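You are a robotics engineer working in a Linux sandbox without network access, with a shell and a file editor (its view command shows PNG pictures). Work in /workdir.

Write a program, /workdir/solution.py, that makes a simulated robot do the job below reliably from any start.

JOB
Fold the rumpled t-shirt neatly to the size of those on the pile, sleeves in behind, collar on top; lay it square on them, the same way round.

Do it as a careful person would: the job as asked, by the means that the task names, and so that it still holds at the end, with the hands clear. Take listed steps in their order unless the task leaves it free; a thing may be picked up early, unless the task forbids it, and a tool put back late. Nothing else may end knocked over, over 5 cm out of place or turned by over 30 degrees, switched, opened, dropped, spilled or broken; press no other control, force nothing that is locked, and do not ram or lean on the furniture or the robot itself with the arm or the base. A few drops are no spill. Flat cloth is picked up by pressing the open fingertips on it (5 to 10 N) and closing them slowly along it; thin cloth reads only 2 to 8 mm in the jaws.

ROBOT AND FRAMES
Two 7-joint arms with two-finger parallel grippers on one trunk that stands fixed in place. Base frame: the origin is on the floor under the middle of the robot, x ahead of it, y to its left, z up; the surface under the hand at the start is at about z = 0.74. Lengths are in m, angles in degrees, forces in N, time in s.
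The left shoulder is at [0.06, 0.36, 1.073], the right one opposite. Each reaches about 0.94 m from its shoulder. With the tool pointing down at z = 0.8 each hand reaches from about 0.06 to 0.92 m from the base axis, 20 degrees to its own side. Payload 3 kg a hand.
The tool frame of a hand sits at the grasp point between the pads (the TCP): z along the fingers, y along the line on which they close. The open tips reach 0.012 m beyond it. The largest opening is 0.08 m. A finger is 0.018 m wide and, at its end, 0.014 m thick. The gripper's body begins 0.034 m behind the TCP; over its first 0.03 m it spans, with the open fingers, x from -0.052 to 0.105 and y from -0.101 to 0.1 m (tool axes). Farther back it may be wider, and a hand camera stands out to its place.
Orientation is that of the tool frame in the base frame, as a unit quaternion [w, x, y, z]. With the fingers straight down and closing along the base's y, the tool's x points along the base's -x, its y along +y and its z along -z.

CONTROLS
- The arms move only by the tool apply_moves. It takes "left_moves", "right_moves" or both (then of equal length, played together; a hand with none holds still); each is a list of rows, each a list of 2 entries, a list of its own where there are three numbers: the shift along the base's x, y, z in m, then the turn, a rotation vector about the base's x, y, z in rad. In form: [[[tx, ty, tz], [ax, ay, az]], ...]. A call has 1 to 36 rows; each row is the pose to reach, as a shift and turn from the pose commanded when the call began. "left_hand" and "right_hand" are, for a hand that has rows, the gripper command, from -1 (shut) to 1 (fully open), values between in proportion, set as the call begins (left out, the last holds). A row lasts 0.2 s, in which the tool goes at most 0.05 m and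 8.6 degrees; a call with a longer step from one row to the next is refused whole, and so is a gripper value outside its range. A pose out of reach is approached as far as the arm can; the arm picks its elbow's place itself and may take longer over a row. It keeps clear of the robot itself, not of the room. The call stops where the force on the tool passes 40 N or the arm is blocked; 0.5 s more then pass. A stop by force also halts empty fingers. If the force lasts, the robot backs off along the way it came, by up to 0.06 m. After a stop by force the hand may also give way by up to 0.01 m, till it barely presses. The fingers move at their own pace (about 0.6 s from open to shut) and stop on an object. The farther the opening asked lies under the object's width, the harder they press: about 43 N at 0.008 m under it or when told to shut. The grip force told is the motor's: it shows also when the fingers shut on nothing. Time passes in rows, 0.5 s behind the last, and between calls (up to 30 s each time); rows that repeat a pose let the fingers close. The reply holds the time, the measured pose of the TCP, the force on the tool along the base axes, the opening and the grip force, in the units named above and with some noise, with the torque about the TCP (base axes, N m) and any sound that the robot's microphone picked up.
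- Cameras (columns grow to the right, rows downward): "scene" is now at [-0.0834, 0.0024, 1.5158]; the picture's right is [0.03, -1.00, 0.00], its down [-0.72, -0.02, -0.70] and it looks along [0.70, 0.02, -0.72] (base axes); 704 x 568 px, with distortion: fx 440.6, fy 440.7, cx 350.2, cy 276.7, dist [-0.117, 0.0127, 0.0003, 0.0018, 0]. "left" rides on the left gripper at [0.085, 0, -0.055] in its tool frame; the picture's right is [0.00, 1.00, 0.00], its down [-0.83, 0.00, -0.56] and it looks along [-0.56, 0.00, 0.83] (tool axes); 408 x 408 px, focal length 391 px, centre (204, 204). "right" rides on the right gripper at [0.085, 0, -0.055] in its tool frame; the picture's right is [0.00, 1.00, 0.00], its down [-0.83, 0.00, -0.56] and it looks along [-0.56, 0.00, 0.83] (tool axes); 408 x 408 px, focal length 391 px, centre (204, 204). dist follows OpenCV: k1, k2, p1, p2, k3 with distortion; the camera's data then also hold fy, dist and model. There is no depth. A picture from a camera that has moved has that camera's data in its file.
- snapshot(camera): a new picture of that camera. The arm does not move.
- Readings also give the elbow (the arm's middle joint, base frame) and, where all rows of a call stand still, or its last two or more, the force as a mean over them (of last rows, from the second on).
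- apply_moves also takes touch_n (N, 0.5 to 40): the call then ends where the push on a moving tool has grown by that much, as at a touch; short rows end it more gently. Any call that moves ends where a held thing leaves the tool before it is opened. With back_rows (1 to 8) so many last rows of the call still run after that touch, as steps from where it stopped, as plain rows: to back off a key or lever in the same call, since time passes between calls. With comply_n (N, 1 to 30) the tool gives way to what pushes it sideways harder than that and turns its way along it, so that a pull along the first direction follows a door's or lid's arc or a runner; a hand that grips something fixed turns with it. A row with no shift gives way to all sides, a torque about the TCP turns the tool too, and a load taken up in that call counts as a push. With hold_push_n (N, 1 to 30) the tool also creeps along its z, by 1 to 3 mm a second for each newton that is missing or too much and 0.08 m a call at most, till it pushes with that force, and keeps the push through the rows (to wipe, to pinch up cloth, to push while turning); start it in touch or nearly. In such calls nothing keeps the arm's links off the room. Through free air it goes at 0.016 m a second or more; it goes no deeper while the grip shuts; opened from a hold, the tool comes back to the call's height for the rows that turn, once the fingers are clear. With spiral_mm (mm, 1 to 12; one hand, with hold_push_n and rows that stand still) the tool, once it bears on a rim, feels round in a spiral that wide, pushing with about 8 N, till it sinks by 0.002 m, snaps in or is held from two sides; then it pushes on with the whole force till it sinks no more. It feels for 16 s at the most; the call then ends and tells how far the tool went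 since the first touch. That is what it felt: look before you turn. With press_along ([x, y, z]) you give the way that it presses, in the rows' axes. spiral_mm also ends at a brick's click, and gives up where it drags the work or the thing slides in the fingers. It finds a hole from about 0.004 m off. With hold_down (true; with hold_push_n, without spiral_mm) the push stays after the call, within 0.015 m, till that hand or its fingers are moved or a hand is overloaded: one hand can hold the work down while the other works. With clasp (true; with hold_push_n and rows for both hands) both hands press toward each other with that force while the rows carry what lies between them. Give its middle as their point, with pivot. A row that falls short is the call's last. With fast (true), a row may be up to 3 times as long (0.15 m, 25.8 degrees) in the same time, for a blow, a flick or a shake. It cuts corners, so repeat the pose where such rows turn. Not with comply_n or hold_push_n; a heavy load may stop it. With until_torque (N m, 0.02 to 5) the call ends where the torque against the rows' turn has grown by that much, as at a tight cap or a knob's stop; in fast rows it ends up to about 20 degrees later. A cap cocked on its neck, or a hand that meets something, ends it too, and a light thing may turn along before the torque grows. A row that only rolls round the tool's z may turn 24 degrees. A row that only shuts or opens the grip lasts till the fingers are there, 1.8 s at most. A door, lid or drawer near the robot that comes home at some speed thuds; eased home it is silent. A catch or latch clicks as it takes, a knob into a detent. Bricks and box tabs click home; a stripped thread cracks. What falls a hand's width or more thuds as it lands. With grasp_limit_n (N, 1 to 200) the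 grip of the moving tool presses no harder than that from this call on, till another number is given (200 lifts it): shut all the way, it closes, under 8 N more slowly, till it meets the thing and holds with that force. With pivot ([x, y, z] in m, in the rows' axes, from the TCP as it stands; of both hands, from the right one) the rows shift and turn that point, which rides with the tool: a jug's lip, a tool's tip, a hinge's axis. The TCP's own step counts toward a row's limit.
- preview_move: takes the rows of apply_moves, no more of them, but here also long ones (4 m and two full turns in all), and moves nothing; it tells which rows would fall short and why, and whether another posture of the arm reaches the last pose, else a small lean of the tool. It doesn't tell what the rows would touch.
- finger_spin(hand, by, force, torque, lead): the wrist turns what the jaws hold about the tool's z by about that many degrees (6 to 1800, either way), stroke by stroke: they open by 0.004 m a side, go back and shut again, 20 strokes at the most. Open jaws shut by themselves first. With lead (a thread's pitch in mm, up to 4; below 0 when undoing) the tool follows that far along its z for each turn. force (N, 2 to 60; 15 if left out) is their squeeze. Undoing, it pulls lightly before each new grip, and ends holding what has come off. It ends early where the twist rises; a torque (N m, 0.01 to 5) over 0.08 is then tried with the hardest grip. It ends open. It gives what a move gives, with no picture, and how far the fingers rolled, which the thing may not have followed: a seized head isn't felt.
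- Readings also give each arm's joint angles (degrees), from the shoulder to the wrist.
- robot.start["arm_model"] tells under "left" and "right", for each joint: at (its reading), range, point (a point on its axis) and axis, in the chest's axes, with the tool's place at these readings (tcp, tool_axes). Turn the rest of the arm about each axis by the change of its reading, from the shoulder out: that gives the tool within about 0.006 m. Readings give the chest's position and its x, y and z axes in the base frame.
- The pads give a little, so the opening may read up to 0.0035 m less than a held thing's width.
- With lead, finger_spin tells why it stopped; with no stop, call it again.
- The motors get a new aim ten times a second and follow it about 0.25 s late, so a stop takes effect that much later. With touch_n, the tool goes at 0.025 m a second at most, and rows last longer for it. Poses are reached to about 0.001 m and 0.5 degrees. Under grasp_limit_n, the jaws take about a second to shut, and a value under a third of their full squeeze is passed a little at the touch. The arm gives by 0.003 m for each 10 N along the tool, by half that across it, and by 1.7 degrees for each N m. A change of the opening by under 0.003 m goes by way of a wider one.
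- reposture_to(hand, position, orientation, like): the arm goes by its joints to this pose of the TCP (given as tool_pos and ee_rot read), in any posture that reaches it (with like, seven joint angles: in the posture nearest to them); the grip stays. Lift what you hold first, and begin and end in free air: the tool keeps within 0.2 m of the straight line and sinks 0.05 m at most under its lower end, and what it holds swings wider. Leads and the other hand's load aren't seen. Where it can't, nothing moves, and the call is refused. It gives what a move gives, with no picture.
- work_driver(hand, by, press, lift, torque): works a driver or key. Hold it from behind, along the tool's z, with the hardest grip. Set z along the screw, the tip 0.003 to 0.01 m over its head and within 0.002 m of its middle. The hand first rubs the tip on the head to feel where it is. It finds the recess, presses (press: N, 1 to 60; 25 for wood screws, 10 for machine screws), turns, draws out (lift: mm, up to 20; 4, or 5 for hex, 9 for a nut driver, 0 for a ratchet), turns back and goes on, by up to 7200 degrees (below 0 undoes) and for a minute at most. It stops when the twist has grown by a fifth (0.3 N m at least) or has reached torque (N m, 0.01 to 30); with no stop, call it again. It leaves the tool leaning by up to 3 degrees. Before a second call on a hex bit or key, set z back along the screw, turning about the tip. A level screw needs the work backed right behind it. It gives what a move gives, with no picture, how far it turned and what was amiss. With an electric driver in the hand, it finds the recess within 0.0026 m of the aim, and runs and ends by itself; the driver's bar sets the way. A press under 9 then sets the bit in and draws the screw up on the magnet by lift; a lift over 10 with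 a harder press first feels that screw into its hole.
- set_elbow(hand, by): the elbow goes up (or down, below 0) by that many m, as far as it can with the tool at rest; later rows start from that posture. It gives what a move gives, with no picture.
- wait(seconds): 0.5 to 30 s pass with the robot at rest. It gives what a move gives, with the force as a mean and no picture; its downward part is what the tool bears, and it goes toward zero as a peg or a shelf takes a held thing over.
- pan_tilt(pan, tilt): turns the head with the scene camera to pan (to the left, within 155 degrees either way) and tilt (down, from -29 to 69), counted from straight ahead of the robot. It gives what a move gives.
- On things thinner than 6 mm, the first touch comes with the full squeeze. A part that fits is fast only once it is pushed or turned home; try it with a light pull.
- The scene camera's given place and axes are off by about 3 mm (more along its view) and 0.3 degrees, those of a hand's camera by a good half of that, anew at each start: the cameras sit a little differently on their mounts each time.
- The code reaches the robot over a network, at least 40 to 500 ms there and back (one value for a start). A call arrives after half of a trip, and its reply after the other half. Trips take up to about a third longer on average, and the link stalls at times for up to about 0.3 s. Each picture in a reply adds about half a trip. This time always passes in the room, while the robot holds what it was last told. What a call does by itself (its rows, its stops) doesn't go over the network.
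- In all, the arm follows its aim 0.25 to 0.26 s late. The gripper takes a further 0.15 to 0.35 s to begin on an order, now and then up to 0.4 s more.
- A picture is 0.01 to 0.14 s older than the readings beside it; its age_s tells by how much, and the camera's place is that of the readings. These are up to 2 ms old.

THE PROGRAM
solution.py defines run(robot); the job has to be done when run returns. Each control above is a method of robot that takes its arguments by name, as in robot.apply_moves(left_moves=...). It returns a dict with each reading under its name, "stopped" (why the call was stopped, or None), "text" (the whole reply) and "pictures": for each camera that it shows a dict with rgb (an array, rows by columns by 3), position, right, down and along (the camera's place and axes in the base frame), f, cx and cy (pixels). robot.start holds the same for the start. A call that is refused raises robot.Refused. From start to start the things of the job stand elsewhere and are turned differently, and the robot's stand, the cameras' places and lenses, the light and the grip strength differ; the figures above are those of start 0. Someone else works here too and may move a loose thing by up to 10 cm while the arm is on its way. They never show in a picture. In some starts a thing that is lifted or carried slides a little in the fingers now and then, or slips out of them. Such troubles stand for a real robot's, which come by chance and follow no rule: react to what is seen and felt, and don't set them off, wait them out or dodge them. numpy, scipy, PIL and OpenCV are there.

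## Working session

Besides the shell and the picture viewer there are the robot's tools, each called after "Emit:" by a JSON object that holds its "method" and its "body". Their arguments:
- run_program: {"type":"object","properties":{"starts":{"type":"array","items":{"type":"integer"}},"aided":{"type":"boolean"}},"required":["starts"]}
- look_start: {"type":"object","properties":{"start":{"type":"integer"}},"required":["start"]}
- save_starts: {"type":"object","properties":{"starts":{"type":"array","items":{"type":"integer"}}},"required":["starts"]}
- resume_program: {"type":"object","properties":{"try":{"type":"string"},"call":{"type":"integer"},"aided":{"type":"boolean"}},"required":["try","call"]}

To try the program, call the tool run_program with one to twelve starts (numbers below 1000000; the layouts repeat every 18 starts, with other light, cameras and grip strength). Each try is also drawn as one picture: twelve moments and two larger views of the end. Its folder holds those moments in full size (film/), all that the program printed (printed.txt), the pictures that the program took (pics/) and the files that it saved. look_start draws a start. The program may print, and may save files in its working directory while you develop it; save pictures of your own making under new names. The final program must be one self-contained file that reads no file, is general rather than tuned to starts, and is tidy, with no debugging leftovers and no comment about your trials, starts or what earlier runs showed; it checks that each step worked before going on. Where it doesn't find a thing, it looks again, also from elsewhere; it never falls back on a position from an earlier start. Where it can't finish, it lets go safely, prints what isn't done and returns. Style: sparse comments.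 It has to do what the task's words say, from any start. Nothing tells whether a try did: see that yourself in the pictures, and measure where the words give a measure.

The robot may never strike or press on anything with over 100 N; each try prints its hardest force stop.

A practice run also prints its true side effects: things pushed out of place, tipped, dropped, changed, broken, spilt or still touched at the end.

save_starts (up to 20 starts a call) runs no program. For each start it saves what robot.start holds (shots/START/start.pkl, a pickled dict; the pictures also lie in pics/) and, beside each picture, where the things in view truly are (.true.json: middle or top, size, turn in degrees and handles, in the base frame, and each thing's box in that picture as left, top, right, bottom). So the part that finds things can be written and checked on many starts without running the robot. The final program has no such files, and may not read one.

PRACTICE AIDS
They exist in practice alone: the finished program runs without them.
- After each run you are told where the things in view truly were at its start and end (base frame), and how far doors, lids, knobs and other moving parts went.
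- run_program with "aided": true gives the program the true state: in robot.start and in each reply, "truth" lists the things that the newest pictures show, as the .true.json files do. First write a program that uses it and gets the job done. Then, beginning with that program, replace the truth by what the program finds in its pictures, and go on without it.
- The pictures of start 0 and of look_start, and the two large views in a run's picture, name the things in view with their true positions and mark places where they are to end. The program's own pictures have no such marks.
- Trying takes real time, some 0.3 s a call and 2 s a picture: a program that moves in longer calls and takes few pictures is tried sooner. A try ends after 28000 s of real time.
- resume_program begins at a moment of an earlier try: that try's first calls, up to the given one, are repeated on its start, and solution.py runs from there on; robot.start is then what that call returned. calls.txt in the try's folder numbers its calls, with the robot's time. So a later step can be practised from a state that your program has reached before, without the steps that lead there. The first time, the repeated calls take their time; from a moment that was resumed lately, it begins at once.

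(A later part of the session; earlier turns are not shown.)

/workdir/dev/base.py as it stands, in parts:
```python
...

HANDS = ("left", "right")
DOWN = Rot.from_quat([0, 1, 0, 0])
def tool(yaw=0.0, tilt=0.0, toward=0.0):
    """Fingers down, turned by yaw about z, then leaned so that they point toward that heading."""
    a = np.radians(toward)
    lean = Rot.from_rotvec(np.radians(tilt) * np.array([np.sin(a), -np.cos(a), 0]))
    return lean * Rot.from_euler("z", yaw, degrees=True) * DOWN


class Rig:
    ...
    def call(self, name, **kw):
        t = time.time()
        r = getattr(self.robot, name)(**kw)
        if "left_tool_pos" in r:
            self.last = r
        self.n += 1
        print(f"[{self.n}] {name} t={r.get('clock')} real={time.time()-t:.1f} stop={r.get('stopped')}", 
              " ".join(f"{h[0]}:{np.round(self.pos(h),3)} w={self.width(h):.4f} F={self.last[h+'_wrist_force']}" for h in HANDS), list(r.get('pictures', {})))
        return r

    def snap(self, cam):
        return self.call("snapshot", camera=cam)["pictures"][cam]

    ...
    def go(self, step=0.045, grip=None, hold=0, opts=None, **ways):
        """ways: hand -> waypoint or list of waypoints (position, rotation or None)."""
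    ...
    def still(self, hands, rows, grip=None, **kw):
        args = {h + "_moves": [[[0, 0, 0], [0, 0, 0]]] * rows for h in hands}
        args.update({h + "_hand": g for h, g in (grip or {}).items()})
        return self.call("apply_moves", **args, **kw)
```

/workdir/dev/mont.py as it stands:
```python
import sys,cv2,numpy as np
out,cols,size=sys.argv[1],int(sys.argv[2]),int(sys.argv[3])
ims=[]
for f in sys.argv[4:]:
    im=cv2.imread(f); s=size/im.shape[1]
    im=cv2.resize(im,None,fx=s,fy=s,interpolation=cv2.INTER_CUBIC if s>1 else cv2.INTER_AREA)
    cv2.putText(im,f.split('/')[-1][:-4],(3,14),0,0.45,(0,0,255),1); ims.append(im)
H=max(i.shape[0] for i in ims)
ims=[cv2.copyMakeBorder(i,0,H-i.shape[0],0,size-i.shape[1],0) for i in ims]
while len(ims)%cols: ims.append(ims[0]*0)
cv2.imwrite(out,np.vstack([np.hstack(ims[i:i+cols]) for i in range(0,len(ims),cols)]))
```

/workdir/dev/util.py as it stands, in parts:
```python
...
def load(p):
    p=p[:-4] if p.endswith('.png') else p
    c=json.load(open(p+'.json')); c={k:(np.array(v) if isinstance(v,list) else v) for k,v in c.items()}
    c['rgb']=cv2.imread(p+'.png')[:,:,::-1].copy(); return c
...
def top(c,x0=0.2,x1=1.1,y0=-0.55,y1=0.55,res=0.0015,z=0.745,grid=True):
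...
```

```bash
cd /workdir; d=$(ls -d runs/* | tail -1); grep '^\[' $d/printed.txt; python3 dev/mont.py pics/a.png 4 500 $(ls $d/pics/*.png | tail -n +4)
```

```text
[1] apply_moves t=2.5 real=2.2 stop=None l:[0.449 0.399 1.05 ] w=0.0802 F=[-0.4, 0.8, 0.2] r:[ 0.568 -0.02   0.8  ] w=0.0399 F=[0.2, -0.4, -0.5] []
[2] snapshot t=None real=0.8 stop=None l:[0.449 0.399 1.05 ] w=0.0802 F=[-0.4, 0.8, 0.2] r:[ 0.568 -0.02   0.8  ] w=0.0399 F=[0.2, -0.4, -0.5] ['right']
[3] apply_moves t=5.7 real=7.5 stop=stopped in row 11 (right hand): the force on the tool changed by as much as was asked; the commanded pose now lies on the row's line, as far along as the tool got l:[0.449 0.4   1.05 ] w=0.0802 F=[1.0, 0.0, -0.1] r:[ 0.568 -0.02   0.757] w=0.0399 F=[0.8, 0.1, 2.6] []
[4] snapshot t=None real=2.6 stop=None l:[0.449 0.4   1.05 ] w=0.0802 F=[1.0, 0.0, -0.1] r:[ 0.568 -0.02   0.757] w=0.0399 F=[0.8, 0.1, 2.6] ['right']
[5] apply_moves t=7.4 real=6.7 stop=None l:[0.449 0.4   1.05 ] w=0.0802 F=[0.0, 1.0, 0.7] r:[ 0.568 -0.019  0.757] w=0.0399 F=[-1.3, -0.2, 6.8] []
[6] apply_moves t=10.1 real=15.8 stop=None l:[0.449 0.4   1.05 ] w=0.0802 F=[-0.7, -0.1, 0.6] r:[ 0.568 -0.021  0.757] w=0.0037 F=[-0.6, -0.9, 6.7] []
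[7] snapshot t=None real=2.1 stop=None l:[0.449 0.4   1.05 ] w=0.0802 F=[-0.7, -0.1, 0.6] r:[ 0.568 -0.021  0.757] w=0.0037 F=[-0.6, -0.9, 6.7] ['right']
[8] apply_moves t=12.2 real=12.0 stop=None l:[0.45 0.4  1.05] w=0.0802 F=[-0.6, 0.7, 0.5] r:[ 0.567 -0.019  0.846] w=0.0037 F=[0.1, 0.5, 0.0] []
[9] snapshot t=None real=2.7 stop=None l:[0.45 0.4  1.05] w=0.0802 F=[-0.6, 0.7, 0.5] r:[ 0.567 -0.019  0.846] w=0.0037 F=[0.1, 0.5, 0.0] ['right']
[10] snapshot t=None real=3.9 stop=None l:[0.45 0.4  1.05] w=0.0802 F=[-0.6, 0.7, 0.5] r:[ 0.567 -0.019  0.846] w=0.0037 F=[0.1, 0.5, 0.0] ['scene']
[11] apply_moves t=16.3 real=24.5 stop=None l:[0.45 0.4  1.05] w=0.0802 F=[1.0, 0.3, -0.1] r:[ 0.637 -0.021  1.289] w=0.0037 F=[-0.2, 0.0, -0.2] []
[12] snapshot t=None real=2.2 stop=None l:[0.45 0.4  1.05] w=0.0802 F=[1.0, 0.3, -0.1] r:[ 0.637 -0.021  1.289] w=0.0037 F=[-0.2, 0.0, -0.2] ['scene']
[13] wait t=19.4 real=12.4 stop=None l:[0.45 0.4  1.05] w=0.0802 F=[-0.4, 1.4, 0.2] r:[ 0.637 -0.021  1.289] w=0.0037 F=[-0.1, -0.1, -1.2] []
[14] snapshot t=None real=2.0 stop=None l:[0.45 0.4  1.05] w=0.0802 F=[-0.4, 1.4, 0.2] r:[ 0.637 -0.021  1.289] w=0.0037 F=[-0.1, -0.1, -1.2] ['scene']
```

View /workdir/pics/a.png

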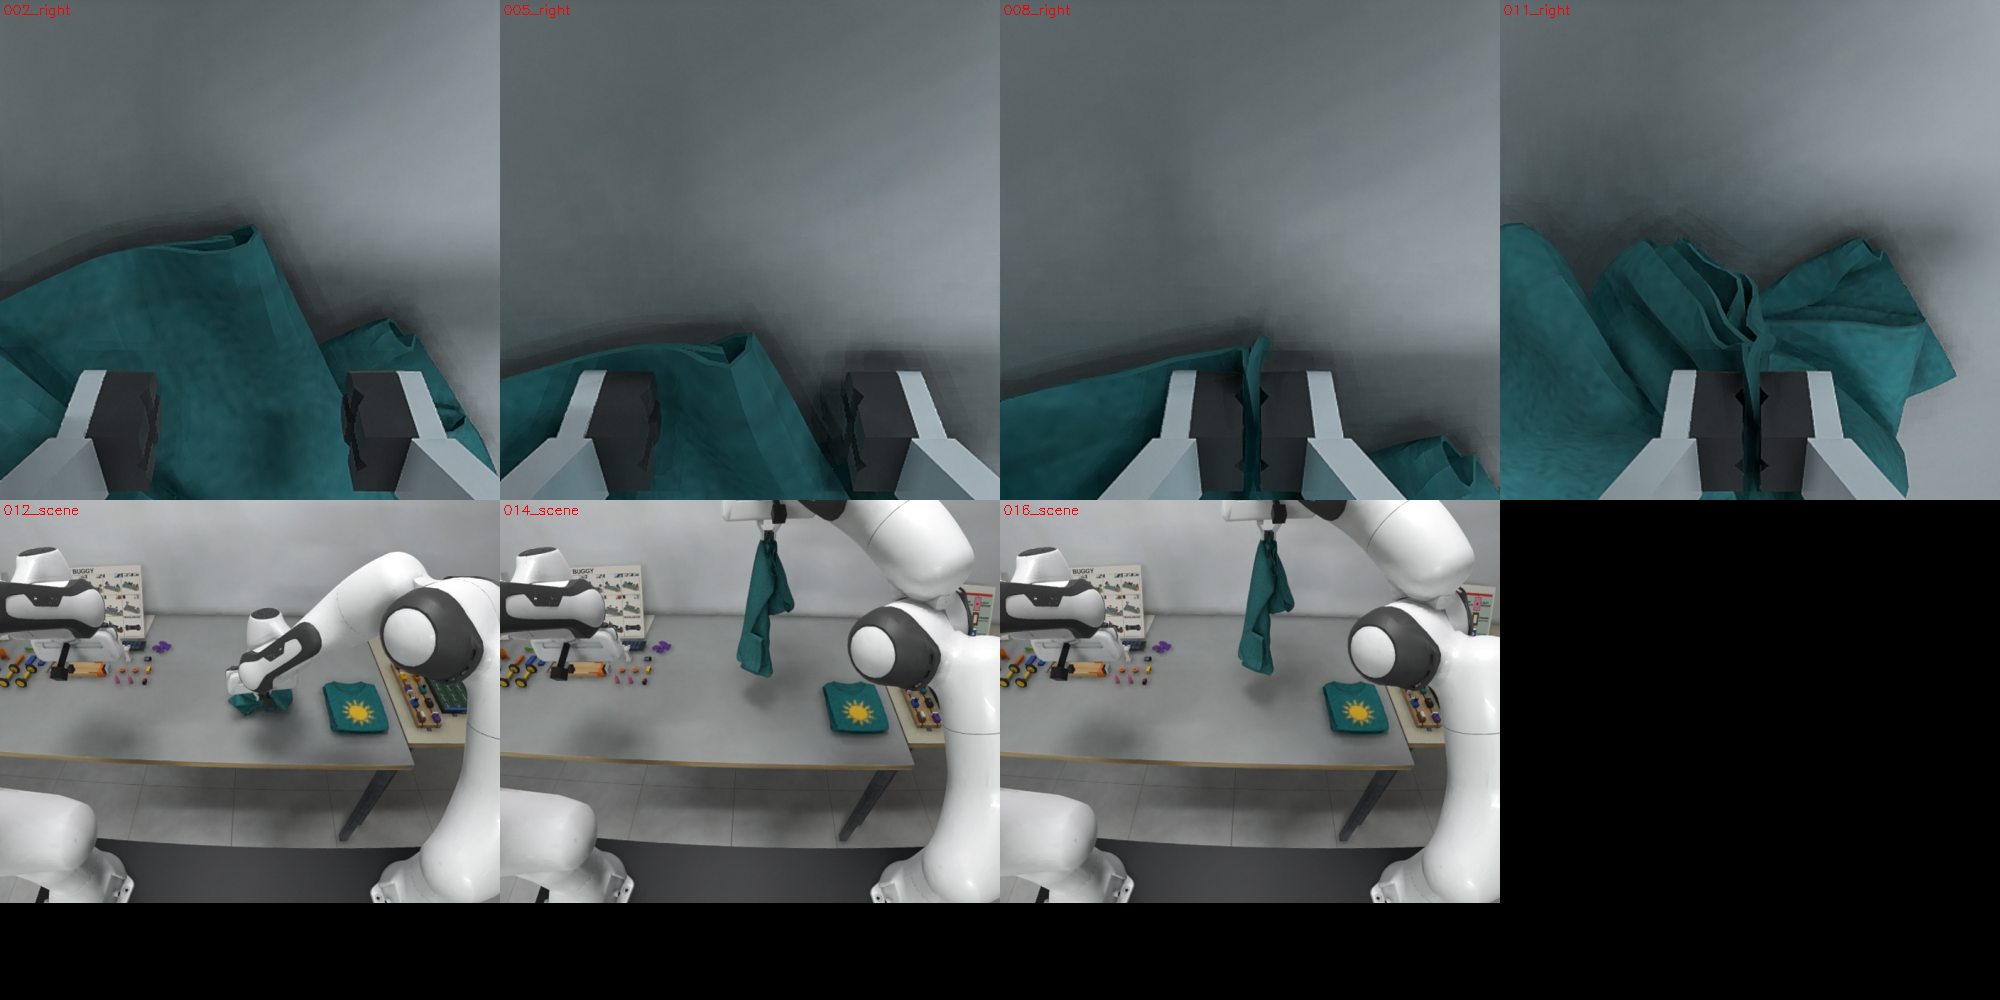

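```bash
cd /workdir; which gcc g++ cc clang; python3 -c "import numba" ; python3 - <<'EOF'
import re
s=open('dev/base.py').read()
s=s.replace('''        print(f"[{self.n}]''','''        log(f"[{self.n}]''')
s=s.replace("stop={r.get('stopped')}","stop={(r.get('stopped') or '')[:40]} {[l[:120] for l in r['text'].splitlines() if 'reach' in l or 'clear' in l or 'sound' in l]}")
s=s.replace('''HANDS = (''','''def log(*a):
    with open("log.txt", "a") as f:
        print(*a, file=f)


HANDS = (''')
s+='''
    def pinch(self, opening=0.0, over=0.05, **at):
        """at: hand -> (xy, rotation)"""
        self.go(grip={h: opening for h in at}, **{h: ([p[0], p[1], 0.757 + over], R) for h, (p, R) in at.items()})
        self.go(**{h: ([p[0], p[1], 0.772], R) for h, (p, R) in at.items()})
        r = self.still(list(at), 6, hold_push_n=7)
        r = self.still(list(at), 6, grip={h: -1 for h in at}, hold_push_n=7)
'''
open('dev/base.py','w').write(s)
EOF
cat > dev/e3.py <<'EOF'

def run(robot):
    g = Rig(robot)
    t = [x for x in robot.start["truth"] if x["name"] == "teal t-shirt"][0]
    c = np.array(t["corners"])[:, :2] @ [1, 1j]
    ref = np.array([0.551 - 0.023j, 0.639 - 0.129j, 0.773 - 0.036j, 0.641 + 0.09j])
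    k = (c[2] - c[0]) / (ref[2] - ref[0]); k /= abs(k); ang = np.degrees(np.angle(k))
    def T(x, y):
        z = (x + 1j * y - ref[0]) * k + c[0]
        return np.array([z.real, z.imag])
    which = {0.662: 0, 0.593: 1, 0.535: 2, 0.577: 3}[t["centre"][0]]
    park = ([0.35, -0.45, 1.0], tool())
    if which == 0:
        g.go(right=park)
        g.pinch(left=(T(0.568, -0.022), tool(-30)))
        g.go(left=([0.53, 0.07, 0.80], tool(0)))
        g.snap("scene")
        g.pinch(right=(T(0.64, -0.115), tool(20)))
        g.go(left=([0.5, 0.12, 1.25], tool(0, 20, 0)), right=([0.5, -0.12, 1.25], tool(0, 20, 0)))
        g.snap("scene")
        g.go(step=0.005, opts=dict(touch_n=3), left=([0.5, 0.22, 1.25], None), right=([0.5, -0.22, 1.25], None))
        g.snap("scene")
        return
    p = {1: T(0.752, -0.036), 2: T(0.634, 0.075), 3: T(0.64, -0.115)}[which]
    g.go(right=park)
    g.pinch(left=(p, tool({1: 0, 2: -70, 3: -70}[which] + ang)))
    g.go(left=[([p[0], p[1], 1.0], tool(0)), ([0.5, 0.0, 1.36], tool(0, 40, -30))])
    g.snap("scene")
    g.go(left=[([0.5, 0.0, 1.25], None), ([0.5, 0.55, 0.79], tool(0))])
    g.snap("scene")
EOF
cat dev/base.py dev/e3.py > solution.py
```

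```text
which: no gcc in (/usr/local/sbin:/usr/local/bin:/usr/sbin:/usr/bin:/sbin:/bin)
which: no g++ in (/usr/local/sbin:/usr/local/bin:/usr/sbin:/usr/bin:/sbin:/bin)
which: no cc in (/usr/local/sbin:/usr/local/bin:/usr/sbin:/usr/bin:/sbin:/bin)
which: no clang in (/usr/local/sbin:/usr/local/bin:/usr/sbin:/usr/bin:/sbin:/bin)
Traceback (most recent call last):
  File "<string>", line 1, in <module>
    import numba
ModuleNotFoundError: No module named 'numba'
```

Emit:
{"method": "run_program", "body": {"starts": [0,1,12,16], "aided": true}}

```text
start 0: the program ran to its end; ended at 29 s after 15 calls; force stops 0; side effects: club shirt is still touched; picture: runs/005_start0/film.png
truly, at the start (base frame, m): teal t-shirt middle [0.662, -0.037, 0.762]; folded teal t-shirt middle [0.615, -0.329, 0.771], turned -89.0 degrees; folded teal t-shirt middle [0.625, -0.325, 0.75], turned -91.0 degrees; capacitor block middle [0.63, -0.541, 0.766], turned -90.0 degrees; power resistor block middle [0.565, -0.541, 0.762], turned -90.0 degrees; diode block middle [0.695, -0.541, 0.76], turned 90.0 degrees; yellow lamp block middle [0.76, -0.541, 0.763], turned -90.0 degrees; toggle block middle [0.63, -0.593, 0.765], turned 90.0 degrees; diode block middle [0.565, -0.593, 0.76], turned -90.0 degrees
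truly, at the end (base frame, m): teal t-shirt middle [0.524, -0.016, 1.149]

start 1: the program ran to its end; ended at 23 s after 9 calls; force stops 0; side effects: club shirt is still touched; picture: runs/005_start1/film.png
truly, at the start (base frame, m): teal t-shirt middle [0.593, -0.026, 0.762]; folded teal t-shirt middle [0.515, -0.33, 0.771], turned -89.0 degrees; folded teal t-shirt middle [0.525, -0.326, 0.75], turned -91.0 degrees; switch block middle [0.625, 0.405, 0.749], turned -90.0 degrees; yellow lamp block middle [0.66, -0.541, 0.763], turned -90.0 degrees; diode block middle [0.595, -0.541, 0.76], turned 90.0 degrees; power resistor block middle [0.725, -0.541, 0.762], turned -90.0 degrees; capacitor block middle [0.53, -0.541, 0.766], turned -90.0 degrees; saddle clip middle [0.685, 0.405, 0.749], turned -90.0 degrees; power resistor block middle [0.465, -0.541, 0.762], turned -90.0 degrees; buzzer block middle [0.66, -0.593, 0.762], turned -90.0 degrees; dimmer block middle [0.595, -0.593, 0.764], turned -90.0 degrees; bulb block middle [0.725, -0.593, 0.766], turned 90.0 degrees; toggle block middle [0.53, -0.593, 0.765], turned 90.0 degrees; buggy motor middle [0.755, 0.432, 0.747], turned 180.0 degrees; diode block middle [0.465, -0.593, 0.76], turned -90.0 degrees
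truly, at the end (base frame, m): teal t-shirt middle [0.495, 0.364, 0.756]; switch block middle [0.625, 0.405, 0.749], turned -90.0 degrees; saddle clip middle [0.685, 0.405, 0.749], turned -90.0 degrees; power resistor block middle [0.465, -0.541, 0.762], turned -90.0 degrees; buggy motor middle [0.755, 0.432, 0.747], turned 180.0 degrees; diode block middle [0.465, -0.593, 0.76], turned -90.0 degrees; folded teal t-shirt middle [0.515, -0.33, 0.771], turned -89.0 degrees; capacitor block middle [0.53, -0.541, 0.766], turned -90.0 degrees; folded teal t-shirt middle [0.525, -0.326, 0.75], turned -91.0 degrees; toggle block middle [0.53, -0.593, 0.765], turned 90.0 degrees; roof panel middle [0.835, 0.512, 0.754], turned -90.0 degrees; diode block middle [0.595, -0.541, 0.76], turned 90.0 degrees; wheel axle middle [0.635, 0.89, 0.762], turned -90.0 degrees; dimmer block middle [0.595, -0.593, 0.764], turned -90.0 degrees; pusher propeller middle [0.835, 0.39, 0.746], turned -90.0 degrees; yellow lamp block middle [0.66, -0.541, 0.763], turned -90.0 degrees

start 12: the program ran to its end; ended at 24 s after 9 calls; force stops 0; side effects: club shirt is still touched; picture: runs/005_start12/film.png
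truly, at the start (base frame, m): teal t-shirt middle [0.535, -0.031, 0.762]; folded teal t-shirt middle [0.565, -0.329, 0.771], turned -89.0 degrees; folded teal t-shirt middle [0.575, -0.325, 0.75], turned -91.0 degrees; capacitor block middle [0.58, -0.541, 0.766], turned -90.0 degrees; power resistor block middle [0.515, -0.541, 0.762], turned -90.0 degrees; diode block middle [0.645, -0.541, 0.76], turned 90.0 degrees; toggle block middle [0.58, -0.593, 0.765], turned 90.0 degrees; diode block middle [0.515, -0.593, 0.76], turned -90.0 degrees; yellow lamp block middle [0.71, -0.541, 0.763], turned -90.0 degrees; dimmer block middle [0.645, -0.593, 0.764], turned -90.0 degrees; switch block middle [0.675, 0.405, 0.749], turned -90.0 degrees; buzzer block middle [0.71, -0.593, 0.762], turned -90.0 degrees; power resistor block middle [0.775, -0.541, 0.762], turned -90.0 degrees; saddle clip middle [0.735, 0.405, 0.749], turned -90.0 degrees
truly, at the end (base frame, m): teal t-shirt middle [0.52, 0.302, 0.756]; switch block middle [0.675, 0.405, 0.749], turned -90.0 degrees; saddle clip middle [0.735, 0.405, 0.749], turned -90.0 degrees; power resistor block middle [0.515, -0.541, 0.762], turned -90.0 degrees; diode block middle [0.515, -0.593, 0.76], turned -90.0 degrees; buggy motor middle [0.805, 0.432, 0.747], turned -180.0 degrees; folded teal t-shirt middle [0.565, -0.329, 0.771], turned -89.0 degrees; capacitor block middle [0.58, -0.541, 0.766], turned -90.0 degrees; folded teal t-shirt middle [0.575, -0.325, 0.75], turned -91.0 degrees; toggle block middle [0.58, -0.593, 0.765], turned 90.0 degrees; buggy chassis middle [0.855, 0.69, 0.767], turned -90.0 degrees; diode block middle [0.645, -0.541, 0.76], turned 90.0 degrees; roof panel middle [0.885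, 0.512, 0.754], turned -90.0 degrees; wheel axle middle [0.685, 0.89, 0.762], turned -90.0 degrees; dimmer block middle [0.645, -0.593, 0.764], turned -90.0 degrees; pusher propeller middle [0.885, 0.39, 0.746], turned -90.0 degrees

start 16: the program ran to its end; ended at 23 s after 9 calls; force stops 0; side effects: club shirt is still touched; picture: runs/005_start16/film.png
truly, at the start (base frame, m): teal t-shirt middle [0.577, 0.061, 0.762]; folded teal t-shirt middle [0.565, -0.229, 0.771], turned -89.0 degrees; folded teal t-shirt middle [0.575, -0.225, 0.75], turned -91.0 degrees; switch block middle [0.675, 0.505, 0.749], turned -90.0 degrees; saddle clip middle [0.735, 0.505, 0.749], turned -90.0 degrees; capacitor block middle [0.58, -0.441, 0.766], turned -90.0 degrees; diode block middle [0.645, -0.441, 0.76], turned 90.0 degrees; power resistor block middle [0.515, -0.441, 0.762], turned -90.0 degrees; yellow lamp block middle [0.71, -0.441, 0.763], turned -90.0 degrees; toggle block middle [0.58, -0.493, 0.765], turned 90.0 degrees; dimmer block middle [0.645, -0.493, 0.764], turned -90.0 degrees; power resistor block middle [0.775, -0.441, 0.762], turned -90.0 degrees; diode block middle [0.515, -0.493, 0.76], turned -90.0 degrees; buzzer block middle [0.71, -0.493, 0.762], turned -90.0 degrees
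truly, at the end (base frame, m): teal t-shirt middle [0.479, 0.395, 0.759]; switch block middle [0.675, 0.505, 0.749], turned -90.0 degrees; saddle clip middle [0.735, 0.505, 0.749], turned -90.0 degrees; power resistor block middle [0.515, -0.441, 0.762], turned -90.0 degrees; diode block middle [0.515, -0.493, 0.76], turned -90.0 degrees; buggy motor middle [0.805, 0.532, 0.747], turned -180.0 degrees; capacitor block middle [0.58, -0.441, 0.766], turned -90.0 degrees; toggle block middle [0.58, -0.493, 0.765], turned 90.0 degrees; diode block middle [0.645, -0.441, 0.76], turned 90.0 degrees; dimmer block middle [0.645, -0.493, 0.764], turned -90.0 degrees; folded teal t-shirt middle [0.565, -0.229, 0.771], turned -89.0 degrees; pusher propeller middle [0.885, 0.49, 0.746], turned -90.0 degrees; roof panel middle [0.885, 0.612, 0.754], turned -90.0 degrees; folded teal t-shirt middle [0.575, -0.225, 0.75], turned -91.0 degrees; yellow lamp block middle [0.71, -0.441, 0.763], turned -90.0 degrees; buzzer block middle [0.71, -0.493, 0.762], turned -90.0 degrees
```

```bash
cd /workdir; ls runs; d=$(ls -d runs/* | tail -4); for x in $d; do cut -c1-220 $x/log.txt; done; python3 dev/mont.py pics/a.png 3 660 $(for x in $d; do ls $x/pics/*.png | tail -n +4; done)
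```

```text
002_start1
003_start0
004_start0
005_start0
005_start1
005_start12
005_start16
[1] apply_moves t=2.3 real=1.2 stop= [] l:[0.48  0.192 1.097] w=0.0802 F=[0.1, -0.5, -0.3] r:[ 0.35  -0.449  1.   ] w=0.0799 F=[0.2, 0.3, 0.3] []
[2] apply_moves t=4.8 real=1.1 stop= [] l:[ 0.568 -0.022  0.808] w=0.0401 F=[-0.1, 0.3, 0.4] r:[ 0.349 -0.449  1.   ] w=0.0799 F=[-0.5, 0.7, 1.2] []
[3] apply_moves t=5.8 real=1.1 stop= [] l:[ 0.568 -0.022  0.773] w=0.0401 F=[0.2, 0.5, 0.3] r:[ 0.349 -0.449  1.   ] w=0.0799 F=[1.1, 0.8, 0.7] []
[4] apply_moves t=7.8 real=7.5 stop= [] l:[ 0.568 -0.022  0.756] w=0.0398 F=[0.3, 0.4, 3.4] r:[ 0.349 -0.449  1.   ] w=0.0799 F=[0.3, -0.7, -0.1] []
[5] apply_moves t=11.1 real=18.4 stop= [] l:[ 0.569 -0.023  0.755] w=0.0041 F=[-1.0, -1.7, 6.6] r:[ 0.349 -0.449  1.   ] w=0.0799 F=[0.1, -1.2, -1.0] []
[6] apply_moves t=12.8 real=13.7 stop= [] l:[0.529 0.072 0.796] w=0.0040 F=[-0.1, -0.6, -0.3] r:[ 0.349 -0.449  1.   ] w=0.0799 F=[0.0, 0.9, 0.2] []
[7] snapshot t=None real=2.5 stop= [] l:[0.529 0.072 0.796] w=0.0040 F=[-0.1, -0.6, -0.3] r:[ 0.349 -0.449  1.   ] w=0.0799 F=[0.0, 0.9, 0.2] ['scene']
[8] apply_moves t=16.1 real=17.9 stop= [] l:[0.528 0.071 0.796] w=0.0040 F=[0.8, 0.1, 0.1] r:[ 0.64  -0.117  0.807] w=0.0402 F=[-0.2, -0.1, 1.0] []
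[9] apply_moves t=17.0 real=5.8 stop= [] l:[0.528 0.071 0.796] w=0.0040 F=[1.4, 0.1, -0.3] r:[ 0.64  -0.114  0.773] w=0.0402 F=[-0.2, -0.1, 1.4] []
[10] apply_moves t=18.9 real=11.6 stop= [] l:[0.529 0.071 0.796] w=0.0040 F=[0.4, 0.1, -0.4] r:[ 0.641 -0.114  0.759] w=0.0400 F=[0.9, 0.0, 4.9] []
[11] apply_moves t=21.4 real=18.2 stop= [] l:[0.529 0.072 0.796] w=0.0040 F=[0.0, 0.0, 0.0] r:[ 0.641 -0.113  0.758] w=0.0021 F=[-0.1, 0.4, 6.7] []
[12] apply_moves t=25.4 real=20.7 stop= [] l:[0.502 0.12  1.249] w=0.0040 F=[-0.1, 0.0, -0.8] r:[ 0.501 -0.122  1.247] w=0.0020 F=[0.2, -0.4, -0.3] []
[13] snapshot t=None real=2.4 stop= [] l:[0.502 0.12  1.249] w=0.0040 F=[-0.1, 0.0, -0.8] r:[ 0.501 -0.122  1.247] w=0.0020 F=[0.2, -0.4, -0.3] ['scene']
[14] apply_moves t=28.9 real=12.5 stop=stopped in row 12 (right hand): the forc [] l:[0.5   0.168 1.25 ] w=0.0041 F=[-0.3, -3.5, -0.5] r:[ 0.5   -0.167  1.247] w=0.0020 F=[1.0, 2.8, -0.1] []
[15] snapshot t=None real=1.8 stop= [] l:[0.5   0.168 1.25 ] w=0.0041 F=[-0.3, -3.5, -0.5] r:[ 0.5   -0.167  1.247] w=0.0020 F=[1.0, 2.8, -0.1] ['scene']
[1] apply_moves t=2.5 real=1.0 stop= [] l:[0.54  0.198 1.008] w=0.0800 F=[0.2, -0.2, 0.2] r:[ 0.349 -0.449  1.   ] w=0.0795 F=[1.4, -0.2, -0.1] []
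[2] apply_moves t=4.9 real=0.9 stop= [] l:[0.676 0.012 0.808] w=0.0400 F=[-0.2, 0.5, 1.0] r:[ 0.349 -0.449  1.   ] w=0.0795 F=[-1.8, 0.2, 0.6] []
[3] apply_moves t=6.2 real=3.1 stop= [] l:[0.675 0.013 0.771] w=0.0400 F=[-0.6, -0.6, -0.4] r:[ 0.349 -0.449  1.   ] w=0.0795 F=[0.1, 1.4, 0.1] []
[4] apply_moves t=8.4 real=12.7 stop= [] l:[0.676 0.012 0.758] w=0.0398 F=[-1.4, 0.7, 4.4] r:[ 0.349 -0.449  1.   ] w=0.0795 F=[0.1, -0.2, -0.2] []
[5] apply_moves t=11.0 real=17.5 stop= [] l:[0.676 0.011 0.758] w=0.0044 F=[-0.3, -0.2, 7.0] r:[ 0.349 -0.449  1.   ] w=0.0795 F=[0.2, 0.2, 0.3] []
[6] apply_moves t=15.7 real=28.2 stop= [] l:[5.000e-01 1.000e-03 1.356e+00] w=0.0042 F=[-0.8, 0.6, -0.7] r:[ 0.349 -0.449  1.   ] w=0.0795 F=[-0.2, -0.1, 0.5] []
[7] snapshot t=None real=3.3 stop= [] l:[5.000e-01 1.000e-03 1.356e+00] w=0.0042 F=[-0.8, 0.6, -0.7] r:[ 0.349 -0.449  1.   ] w=0.0795 F=[-0.2, -0.1, 0.5] ['scene']
[8] apply_moves t=22.0 real=29.3 stop= [] l:[0.5   0.55  0.791] w=0.0042 F=[0.0, -0.2, -0.6] r:[ 0.349 -0.449  1.   ] w=0.0795 F=[0.1, -0.5, -0.9] []
[9] snapshot t=None real=4.1 stop= [] l:[0.5   0.55  0.791] w=0.0042 F=[0.0, -0.2, -0.6] r:[ 0.349 -0.449  1.   ] w=0.0795 F=[0.1, -0.5, -0.9] ['scene']
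[1] apply_moves t=1.8 real=0.9 stop= [] l:[0.537 0.216 1.102] w=0.0800 F=[0.4, -0.7, 0.8] r:[ 0.349 -0.451  1.   ] w=0.0799 F=[0.0, 0.5, 0.6] []
[2] apply_moves t=4.5 real=1.2 stop= [] l:[0.519 0.082 0.807] w=0.0402 F=[0.4, 0.1, 0.0] r:[ 0.351 -0.451  1.   ] w=0.0799 F=[0.6, -0.3, -0.1] []
[3] apply_moves t=5.3 real=1.4 stop= [] l:[0.522 0.083 0.773] w=0.0402 F=[-0.4, -0.1, 1.1] r:[ 0.351 -0.451  1.   ] w=0.0799 F=[-0.3, -0.4, 1.1] []
[4] apply_moves t=7.1 real=7.5 stop= [] l:[0.522 0.083 0.757] w=0.0399 F=[-0.1, 0.8, 3.4] r:[ 0.351 -0.451  1.   ] w=0.0799 F=[-1.0, 0.4, -0.1] []
[5] apply_moves t=13.7 real=39.4 stop= [] l:[0.523 0.082 0.757] w=0.0038 F=[0.1, -0.7, 7.1] r:[ 0.35  -0.451  1.   ] w=0.0799 F=[-0.3, -0.4, -0.3] []
[6] apply_moves t=18.1 real=29.7 stop= [] l:[5.000e-01 1.000e-03 1.358e+00] w=0.0030 F=[0.9, -0.1, 0.0] r:[ 0.351 -0.451  1.   ] w=0.0799 F=[-0.3, -0.2, -0.2] []
[7] snapshot t=None real=2.2 stop= [] l:[5.000e-01 1.000e-03 1.358e+00] w=0.0030 F=[0.9, -0.1, 0.0] r:[ 0.351 -0.451  1.   ] w=0.0799 F=[-0.3, -0.2, -0.2] ['scene']
[8] apply_moves t=23.3 real=25.2 stop= [] l:[0.5   0.549 0.791] w=0.0030 F=[0.1, 0.7, -0.7] r:[ 0.35  -0.451  1.   ] w=0.0799 F=[-0.7, 0.0, -0.3] []
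[9] snapshot t=None real=1.9 stop= [] l:[0.5   0.549 0.791] w=0.0030 F=[0.1, 0.7, -0.7] r:[ 0.35  -0.451  1.   ] w=0.0799 F=[-0.7, 0.0, -0.3] ['scene']
[1] apply_moves t=2.4 real=0.9 stop= [] l:[0.522 0.32  1.002] w=0.0798 F=[0.0, -0.5, 0.1] r:[ 0.352 -0.448  0.999] w=0.0802 F=[0.4, 0.3, 0.5] []
[2] apply_moves t=5.1 real=4.0 stop= [] l:[ 0.588 -0.022  0.806] w=0.0400 F=[0.3, 0.2, -0.6] r:[ 0.352 -0.448  1.   ] w=0.0802 F=[-0.4, -0.3, -0.3] []
[3] apply_moves t=6.1 real=7.2 stop= [] l:[ 0.588 -0.018  0.772] w=0.0400 F=[-0.4, -0.2, 0.6] r:[ 0.352 -0.448  1.   ] w=0.0802 F=[-0.3, 0.0, -0.4] []
[4] apply_moves t=8.0 real=14.8 stop= [] l:[ 0.589 -0.018  0.764] w=0.0400 F=[-0.7, 0.2, 3.1] r:[ 0.352 -0.448  1.   ] w=0.0802 F=[0.4, 0.3, 0.0] []
[5] apply_moves t=14.7 real=52.4 stop= [] l:[ 0.59  -0.018  0.762] w=0.0046 F=[0.6, 0.5, 7.1] r:[ 0.352 -0.448  1.   ] w=0.0802 F=[-0.6, 0.4, 0.8] []
[6] apply_moves t=18.3 real=23.2 stop= [] l:[0.498 0.003 1.356] w=0.0043 F=[0.8, 0.4, -1.3] r:[ 0.352 -0.448  1.   ] w=0.0802 F=[-0.1, -0.2, -0.5] []
[7] snapshot t=None real=2.0 stop= [] l:[0.498 0.003 1.356] w=0.0043 F=[0.8, 0.4, -1.3] r:[ 0.352 -0.448  1.   ] w=0.0802 F=[-0.1, -0.2, -0.5] ['scene']
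[8] apply_moves t=23.0 real=19.5 stop= [] l:[0.5   0.548 0.791] w=0.0043 F=[0.3, -1.0, -1.0] r:[ 0.352 -0.448  1.   ] w=0.0802 F=[0.1, 0.1, 0.3] []
[9] snapshot t=None real=1.9 stop= [] l:[0.5   0.548 0.791] w=0.0043 F=[0.3, -1.0, -1.0] r:[ 0.352 -0.448  1.   ] w=0.0802 F=[0.1, 0.1, 0.3] ['scene']
```

View /workdir/pics/a.png

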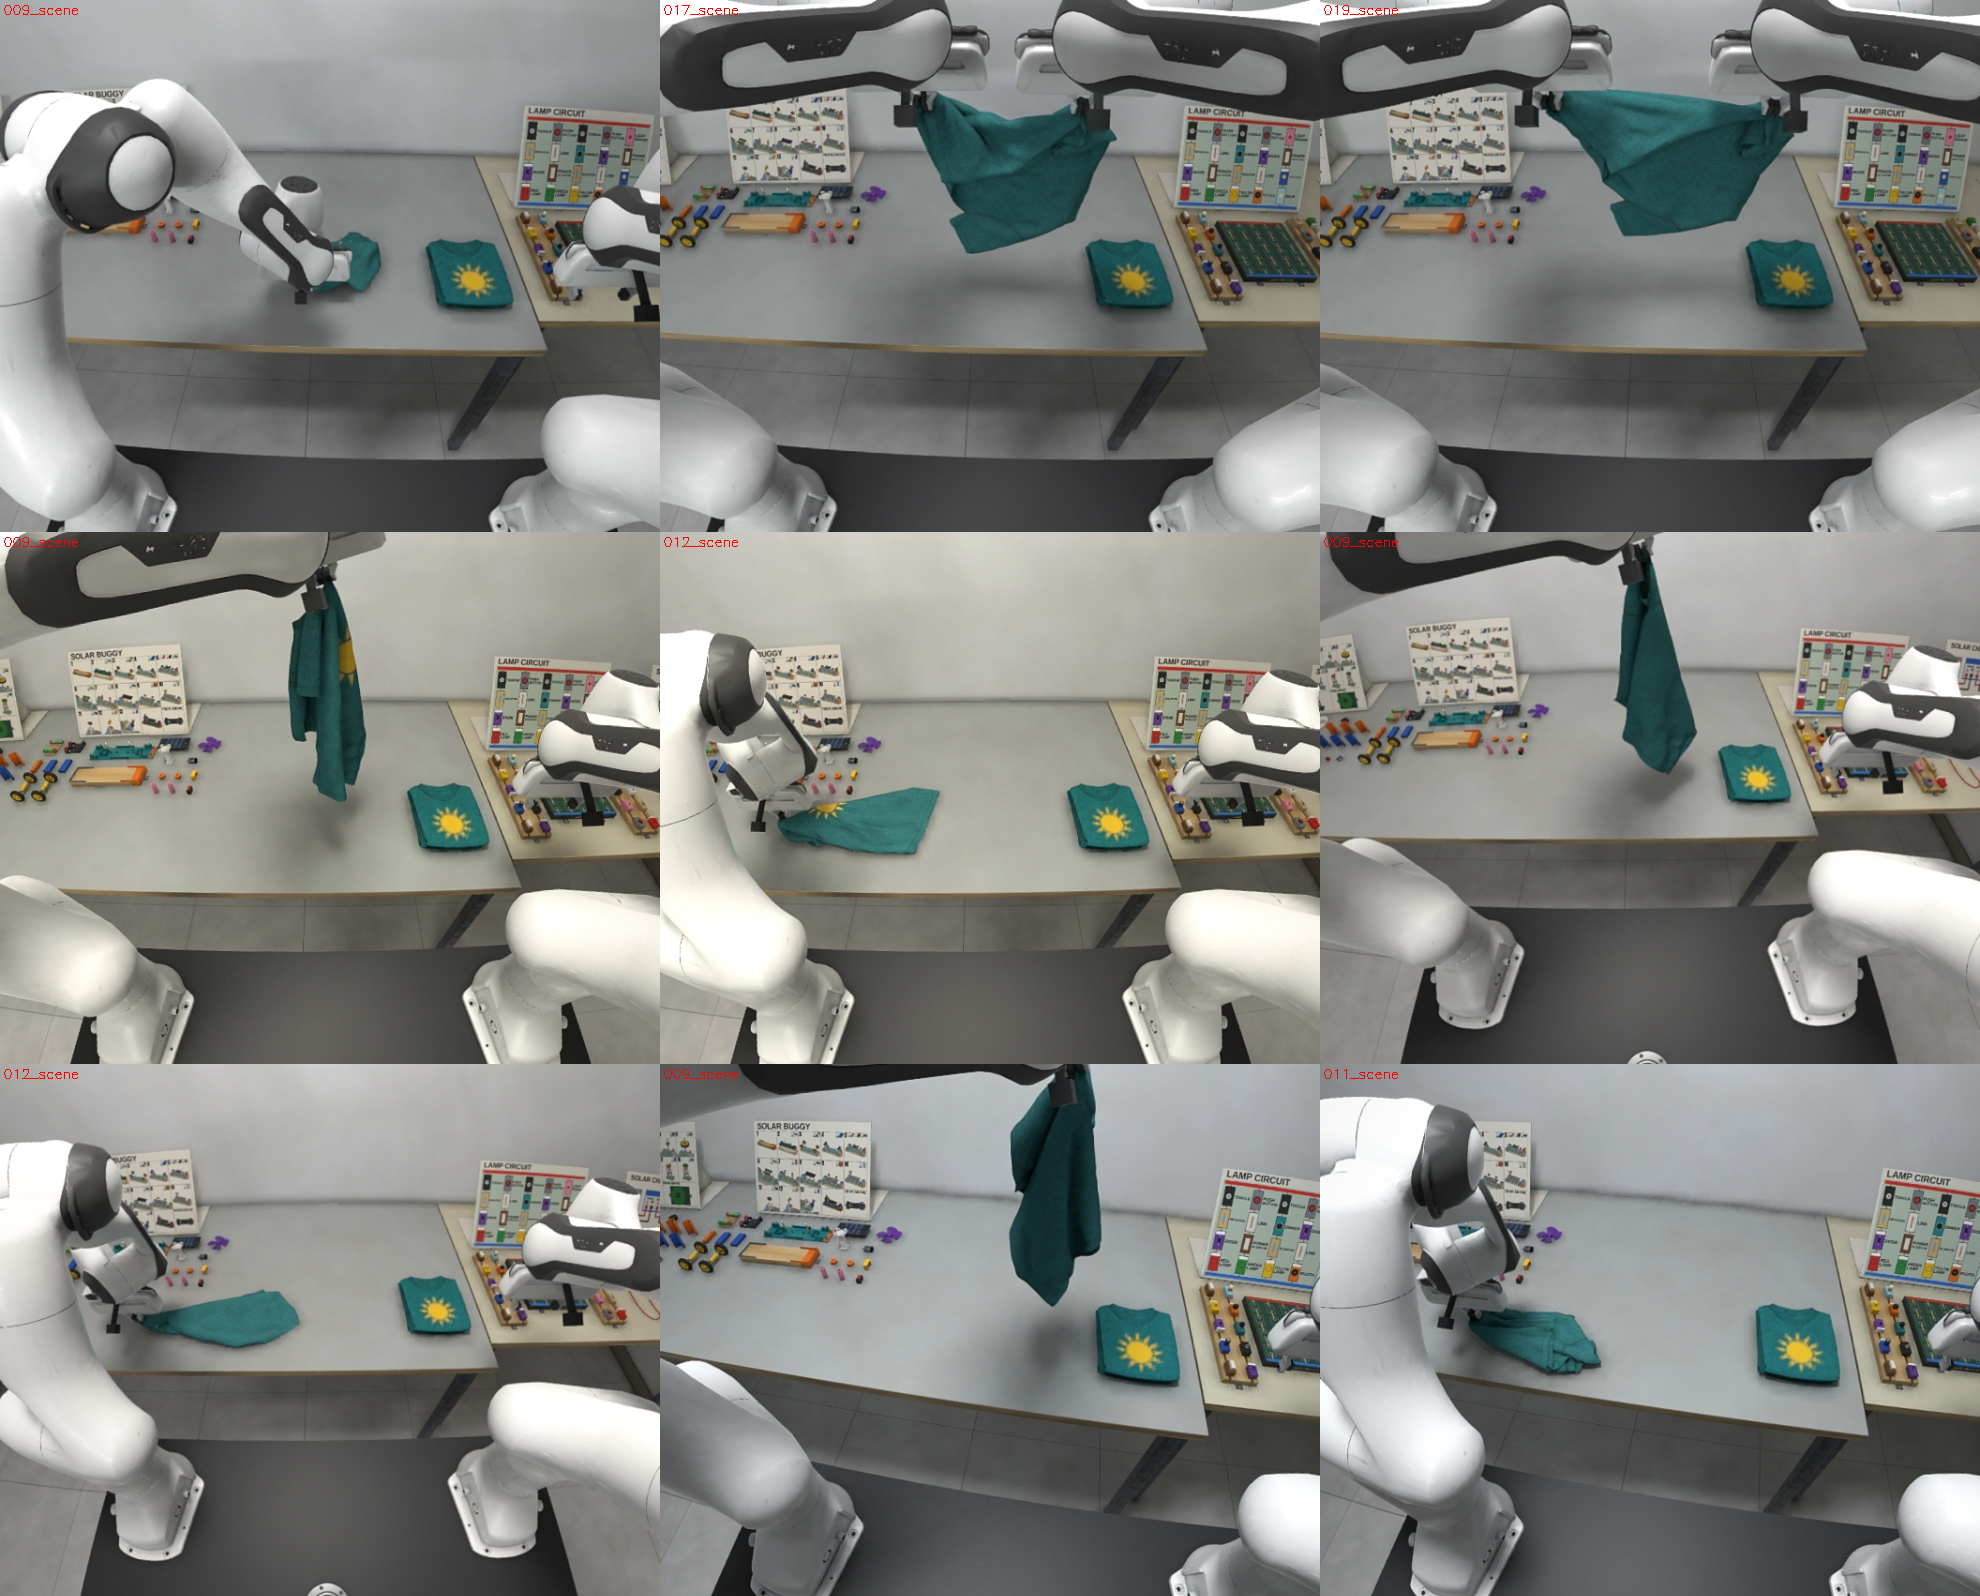

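```bash
cd /workdir; cat > /tmp/t.py <<'EOF'
import sys; sys.path.insert(0,'dev')
from util import *
ims=[top(load(p),0.3,0.75,0.0,0.6,res=0.001) for p in ('runs/005_start1/pics/012_scene','runs/005_start12/pics/012_scene')]
a=cv2.imread('runs/005_start0/pics/019_scene.png')[70:280,220:520]
ims.append(cv2.resize(a,(643,ims[0].shape[0]),interpolation=cv2.INTER_CUBIC))
im=np.hstack(ims); cv2.imwrite('pics/a.png',(255*(im/255.)**0.8).astype(np.uint8))
EOF
python3 /tmp/t.py
```

```text
(no output)
```

View /workdir/pics/a.png

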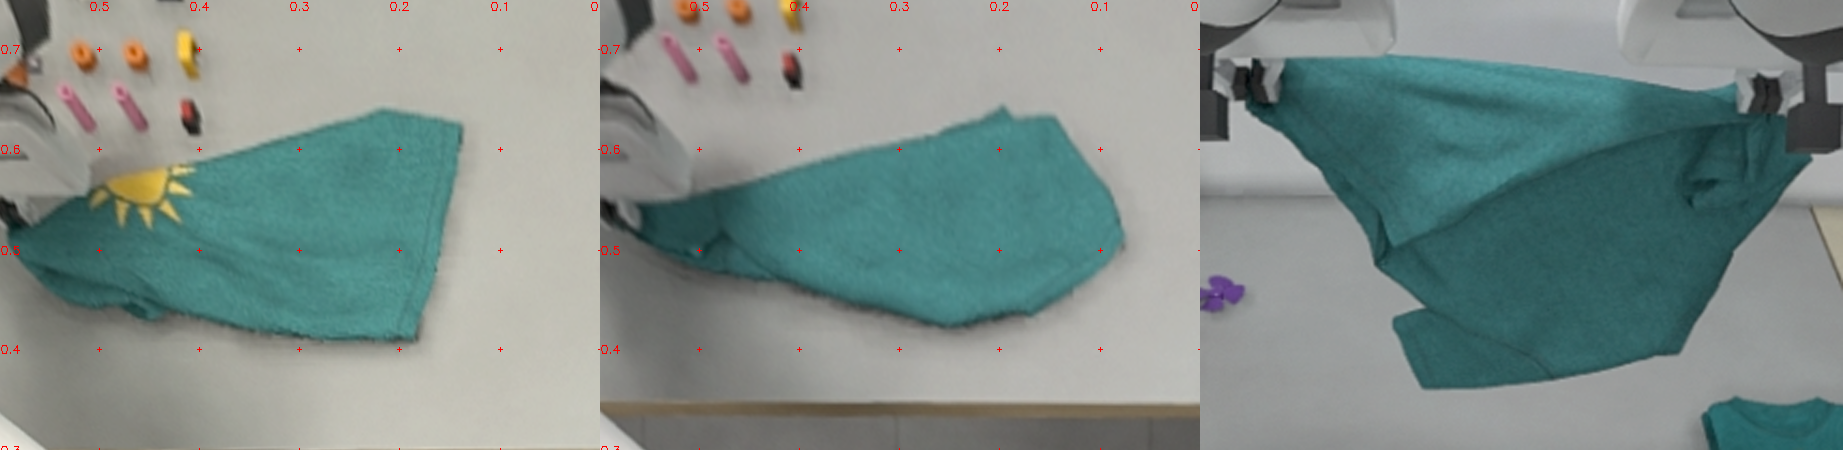

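```bash
cd /workdir; cat > dev/e4.py <<'EOF'

def run(robot):
    g = Rig(robot)
    g.go(left=([0.5, 0.55, 0.79], None), grip={"left": 0.0}, hold=3)
    g.go(left=([0.45, 0.5, 1.0], None))
    g.snap("scene")
    g.pinch(opening=-0.2, left=((0.612, 0.158), tool(-90, 20, -45)), right=((0.425, 0.198), tool(90, 20, 90)))
    g.snap("scene")
    g.go(left=[([0.6, 0.2, 0.95], None), ([0.5, 0.2, 1.25], tool(0, 20, 0))], right=[([0.45, 0.1, 0.95], None), ([0.5, -0.0, 1.25], tool(0, 20, 0))])
    g.go(step=0.005, opts=dict(touch_n=2.5), left=([0.5, 0.3, 1.25], None), right=([0.5, -0.1, 1.25], None))
    g.snap("scene")
EOF
cat dev/base.py dev/e4.py > solution.py; cat > dev/show.sh <<'EOF'
#!/bin/bash
# show.sh [cols] [size] [pattern]
cd /workdir; d=$(ls -d runs/* | tail -1); echo $d; sed -E 's/real=[0-9.]+ //; s/stop= \[\] //; s/apply_moves/mv/; s/ \[\]$//' $d/log.txt | grep -v snapshot | cut -c1-260 | tail -${4:-30}
python3 dev/mont.py pics/a.png ${1:-3} ${2:-660} $(ls $d/pics/*${3}*.png | grep -v '/000_')
EOF
chmod +x dev/show.sh
```

```text
(no output)
```

Emit:
{"method": "resume_program", "body": {"try": "runs/005_start1", "call": 9}}

```text
start 1: the program ran to its end; ended at 56 s after 11 calls; force stops 3, the hardest at 45 N; side effects: club shirt is still touched; picture: runs/006_start1/film.png
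truly, at the start (base frame, m): teal t-shirt middle [0.593, -0.026, 0.762]; folded teal t-shirt middle [0.515, -0.33, 0.771], turned -89.0 degrees; folded teal t-shirt middle [0.525, -0.326, 0.75], turned -91.0 degrees; switch block middle [0.625, 0.405, 0.749], turned -90.0 degrees; yellow lamp block middle [0.66, -0.541, 0.763], turned -90.0 degrees; diode block middle [0.595, -0.541, 0.76], turned 90.0 degrees; power resistor block middle [0.725, -0.541, 0.762], turned -90.0 degrees; capacitor block middle [0.53, -0.541, 0.766], turned -90.0 degrees; saddle clip middle [0.685, 0.405, 0.749], turned -90.0 degrees; power resistor block middle [0.465, -0.541, 0.762], turned -90.0 degrees; buzzer block middle [0.66, -0.593, 0.762], turned -90.0 degrees; dimmer block middle [0.595, -0.593, 0.764], turned -90.0 degrees; bulb block middle [0.725, -0.593, 0.766], turned 90.0 degrees; toggle block middle [0.53, -0.593, 0.765], turned 90.0 degrees; buggy motor middle [0.755, 0.432, 0.747], turned 180.0 degrees; diode block middle [0.465, -0.593, 0.76], turned -90.0 degrees
truly, at the end (base frame, m): teal t-shirt middle [0.518, -0.097, 1.004]
```

```bash
/workdir/dev/show.sh
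```

```text
runs/006_start1
[1] mv t=23.9 l:[0.5  0.55 0.79] w=0.0401 F=[-0.2, -0.6, 0.5] r:[ 0.349 -0.449  1.   ] w=0.0795 F=[0.5, -1.0, 1.1]
[2] mv t=26.7 l:[0.45  0.5   0.999] w=0.0401 F=[-0.1, 1.4, 0.1] r:[ 0.349 -0.449  1.   ] w=0.0795 F=[-0.1, -0.3, -0.5]
[4] mv t=32.9 stop=stopped in row 16 (left hand): the force [] l:[0.615 0.171 0.806] w=0.0320 F=[-0.8, -1.4, -0.2] r:[0.43  0.176 0.805] w=0.0322 F=[1.2, -0.3, -0.7]
[5] mv t=34.3 stop=stopped in row 1 (left hand): the force  [] l:[0.617 0.177 0.772] w=0.0320 F=[0.2, -1.9, -1.0] r:[0.432 0.178 0.769] w=0.0322 F=[0.7, -0.5, -0.8]
[6] mv t=36.5 l:[0.62  0.178 0.763] w=0.0318 F=[-1.4, 3.7, 3.4] r:[0.433 0.18  0.761] w=0.0322 F=[1.3, -5.3, 1.7]
[7] mv t=43.4 l:[0.621 0.177 0.759] w=0.0000 F=[-1.3, 8.2, 5.3] r:[0.434 0.181 0.757] w=0.0048 F=[0.8, -6.1, 4.1]
[9] mv t=48.6 stop=stopped in row 17 (right hand): the forc [] l:[0.509 0.203 1.228] w=0.0000 F=[-0.5, -0.7, -0.3] r:[0.488 0.009 1.235] w=0.0031 F=[-1.9, -0.7, 1.7]
[10] mv t=54.9 l:[0.5  0.3  1.25] w=0.0000 F=[0.1, -0.3, 0.5] r:[ 0.5   -0.099  1.249] w=0.0031 F=[-0.5, -0.2, -0.2]
```

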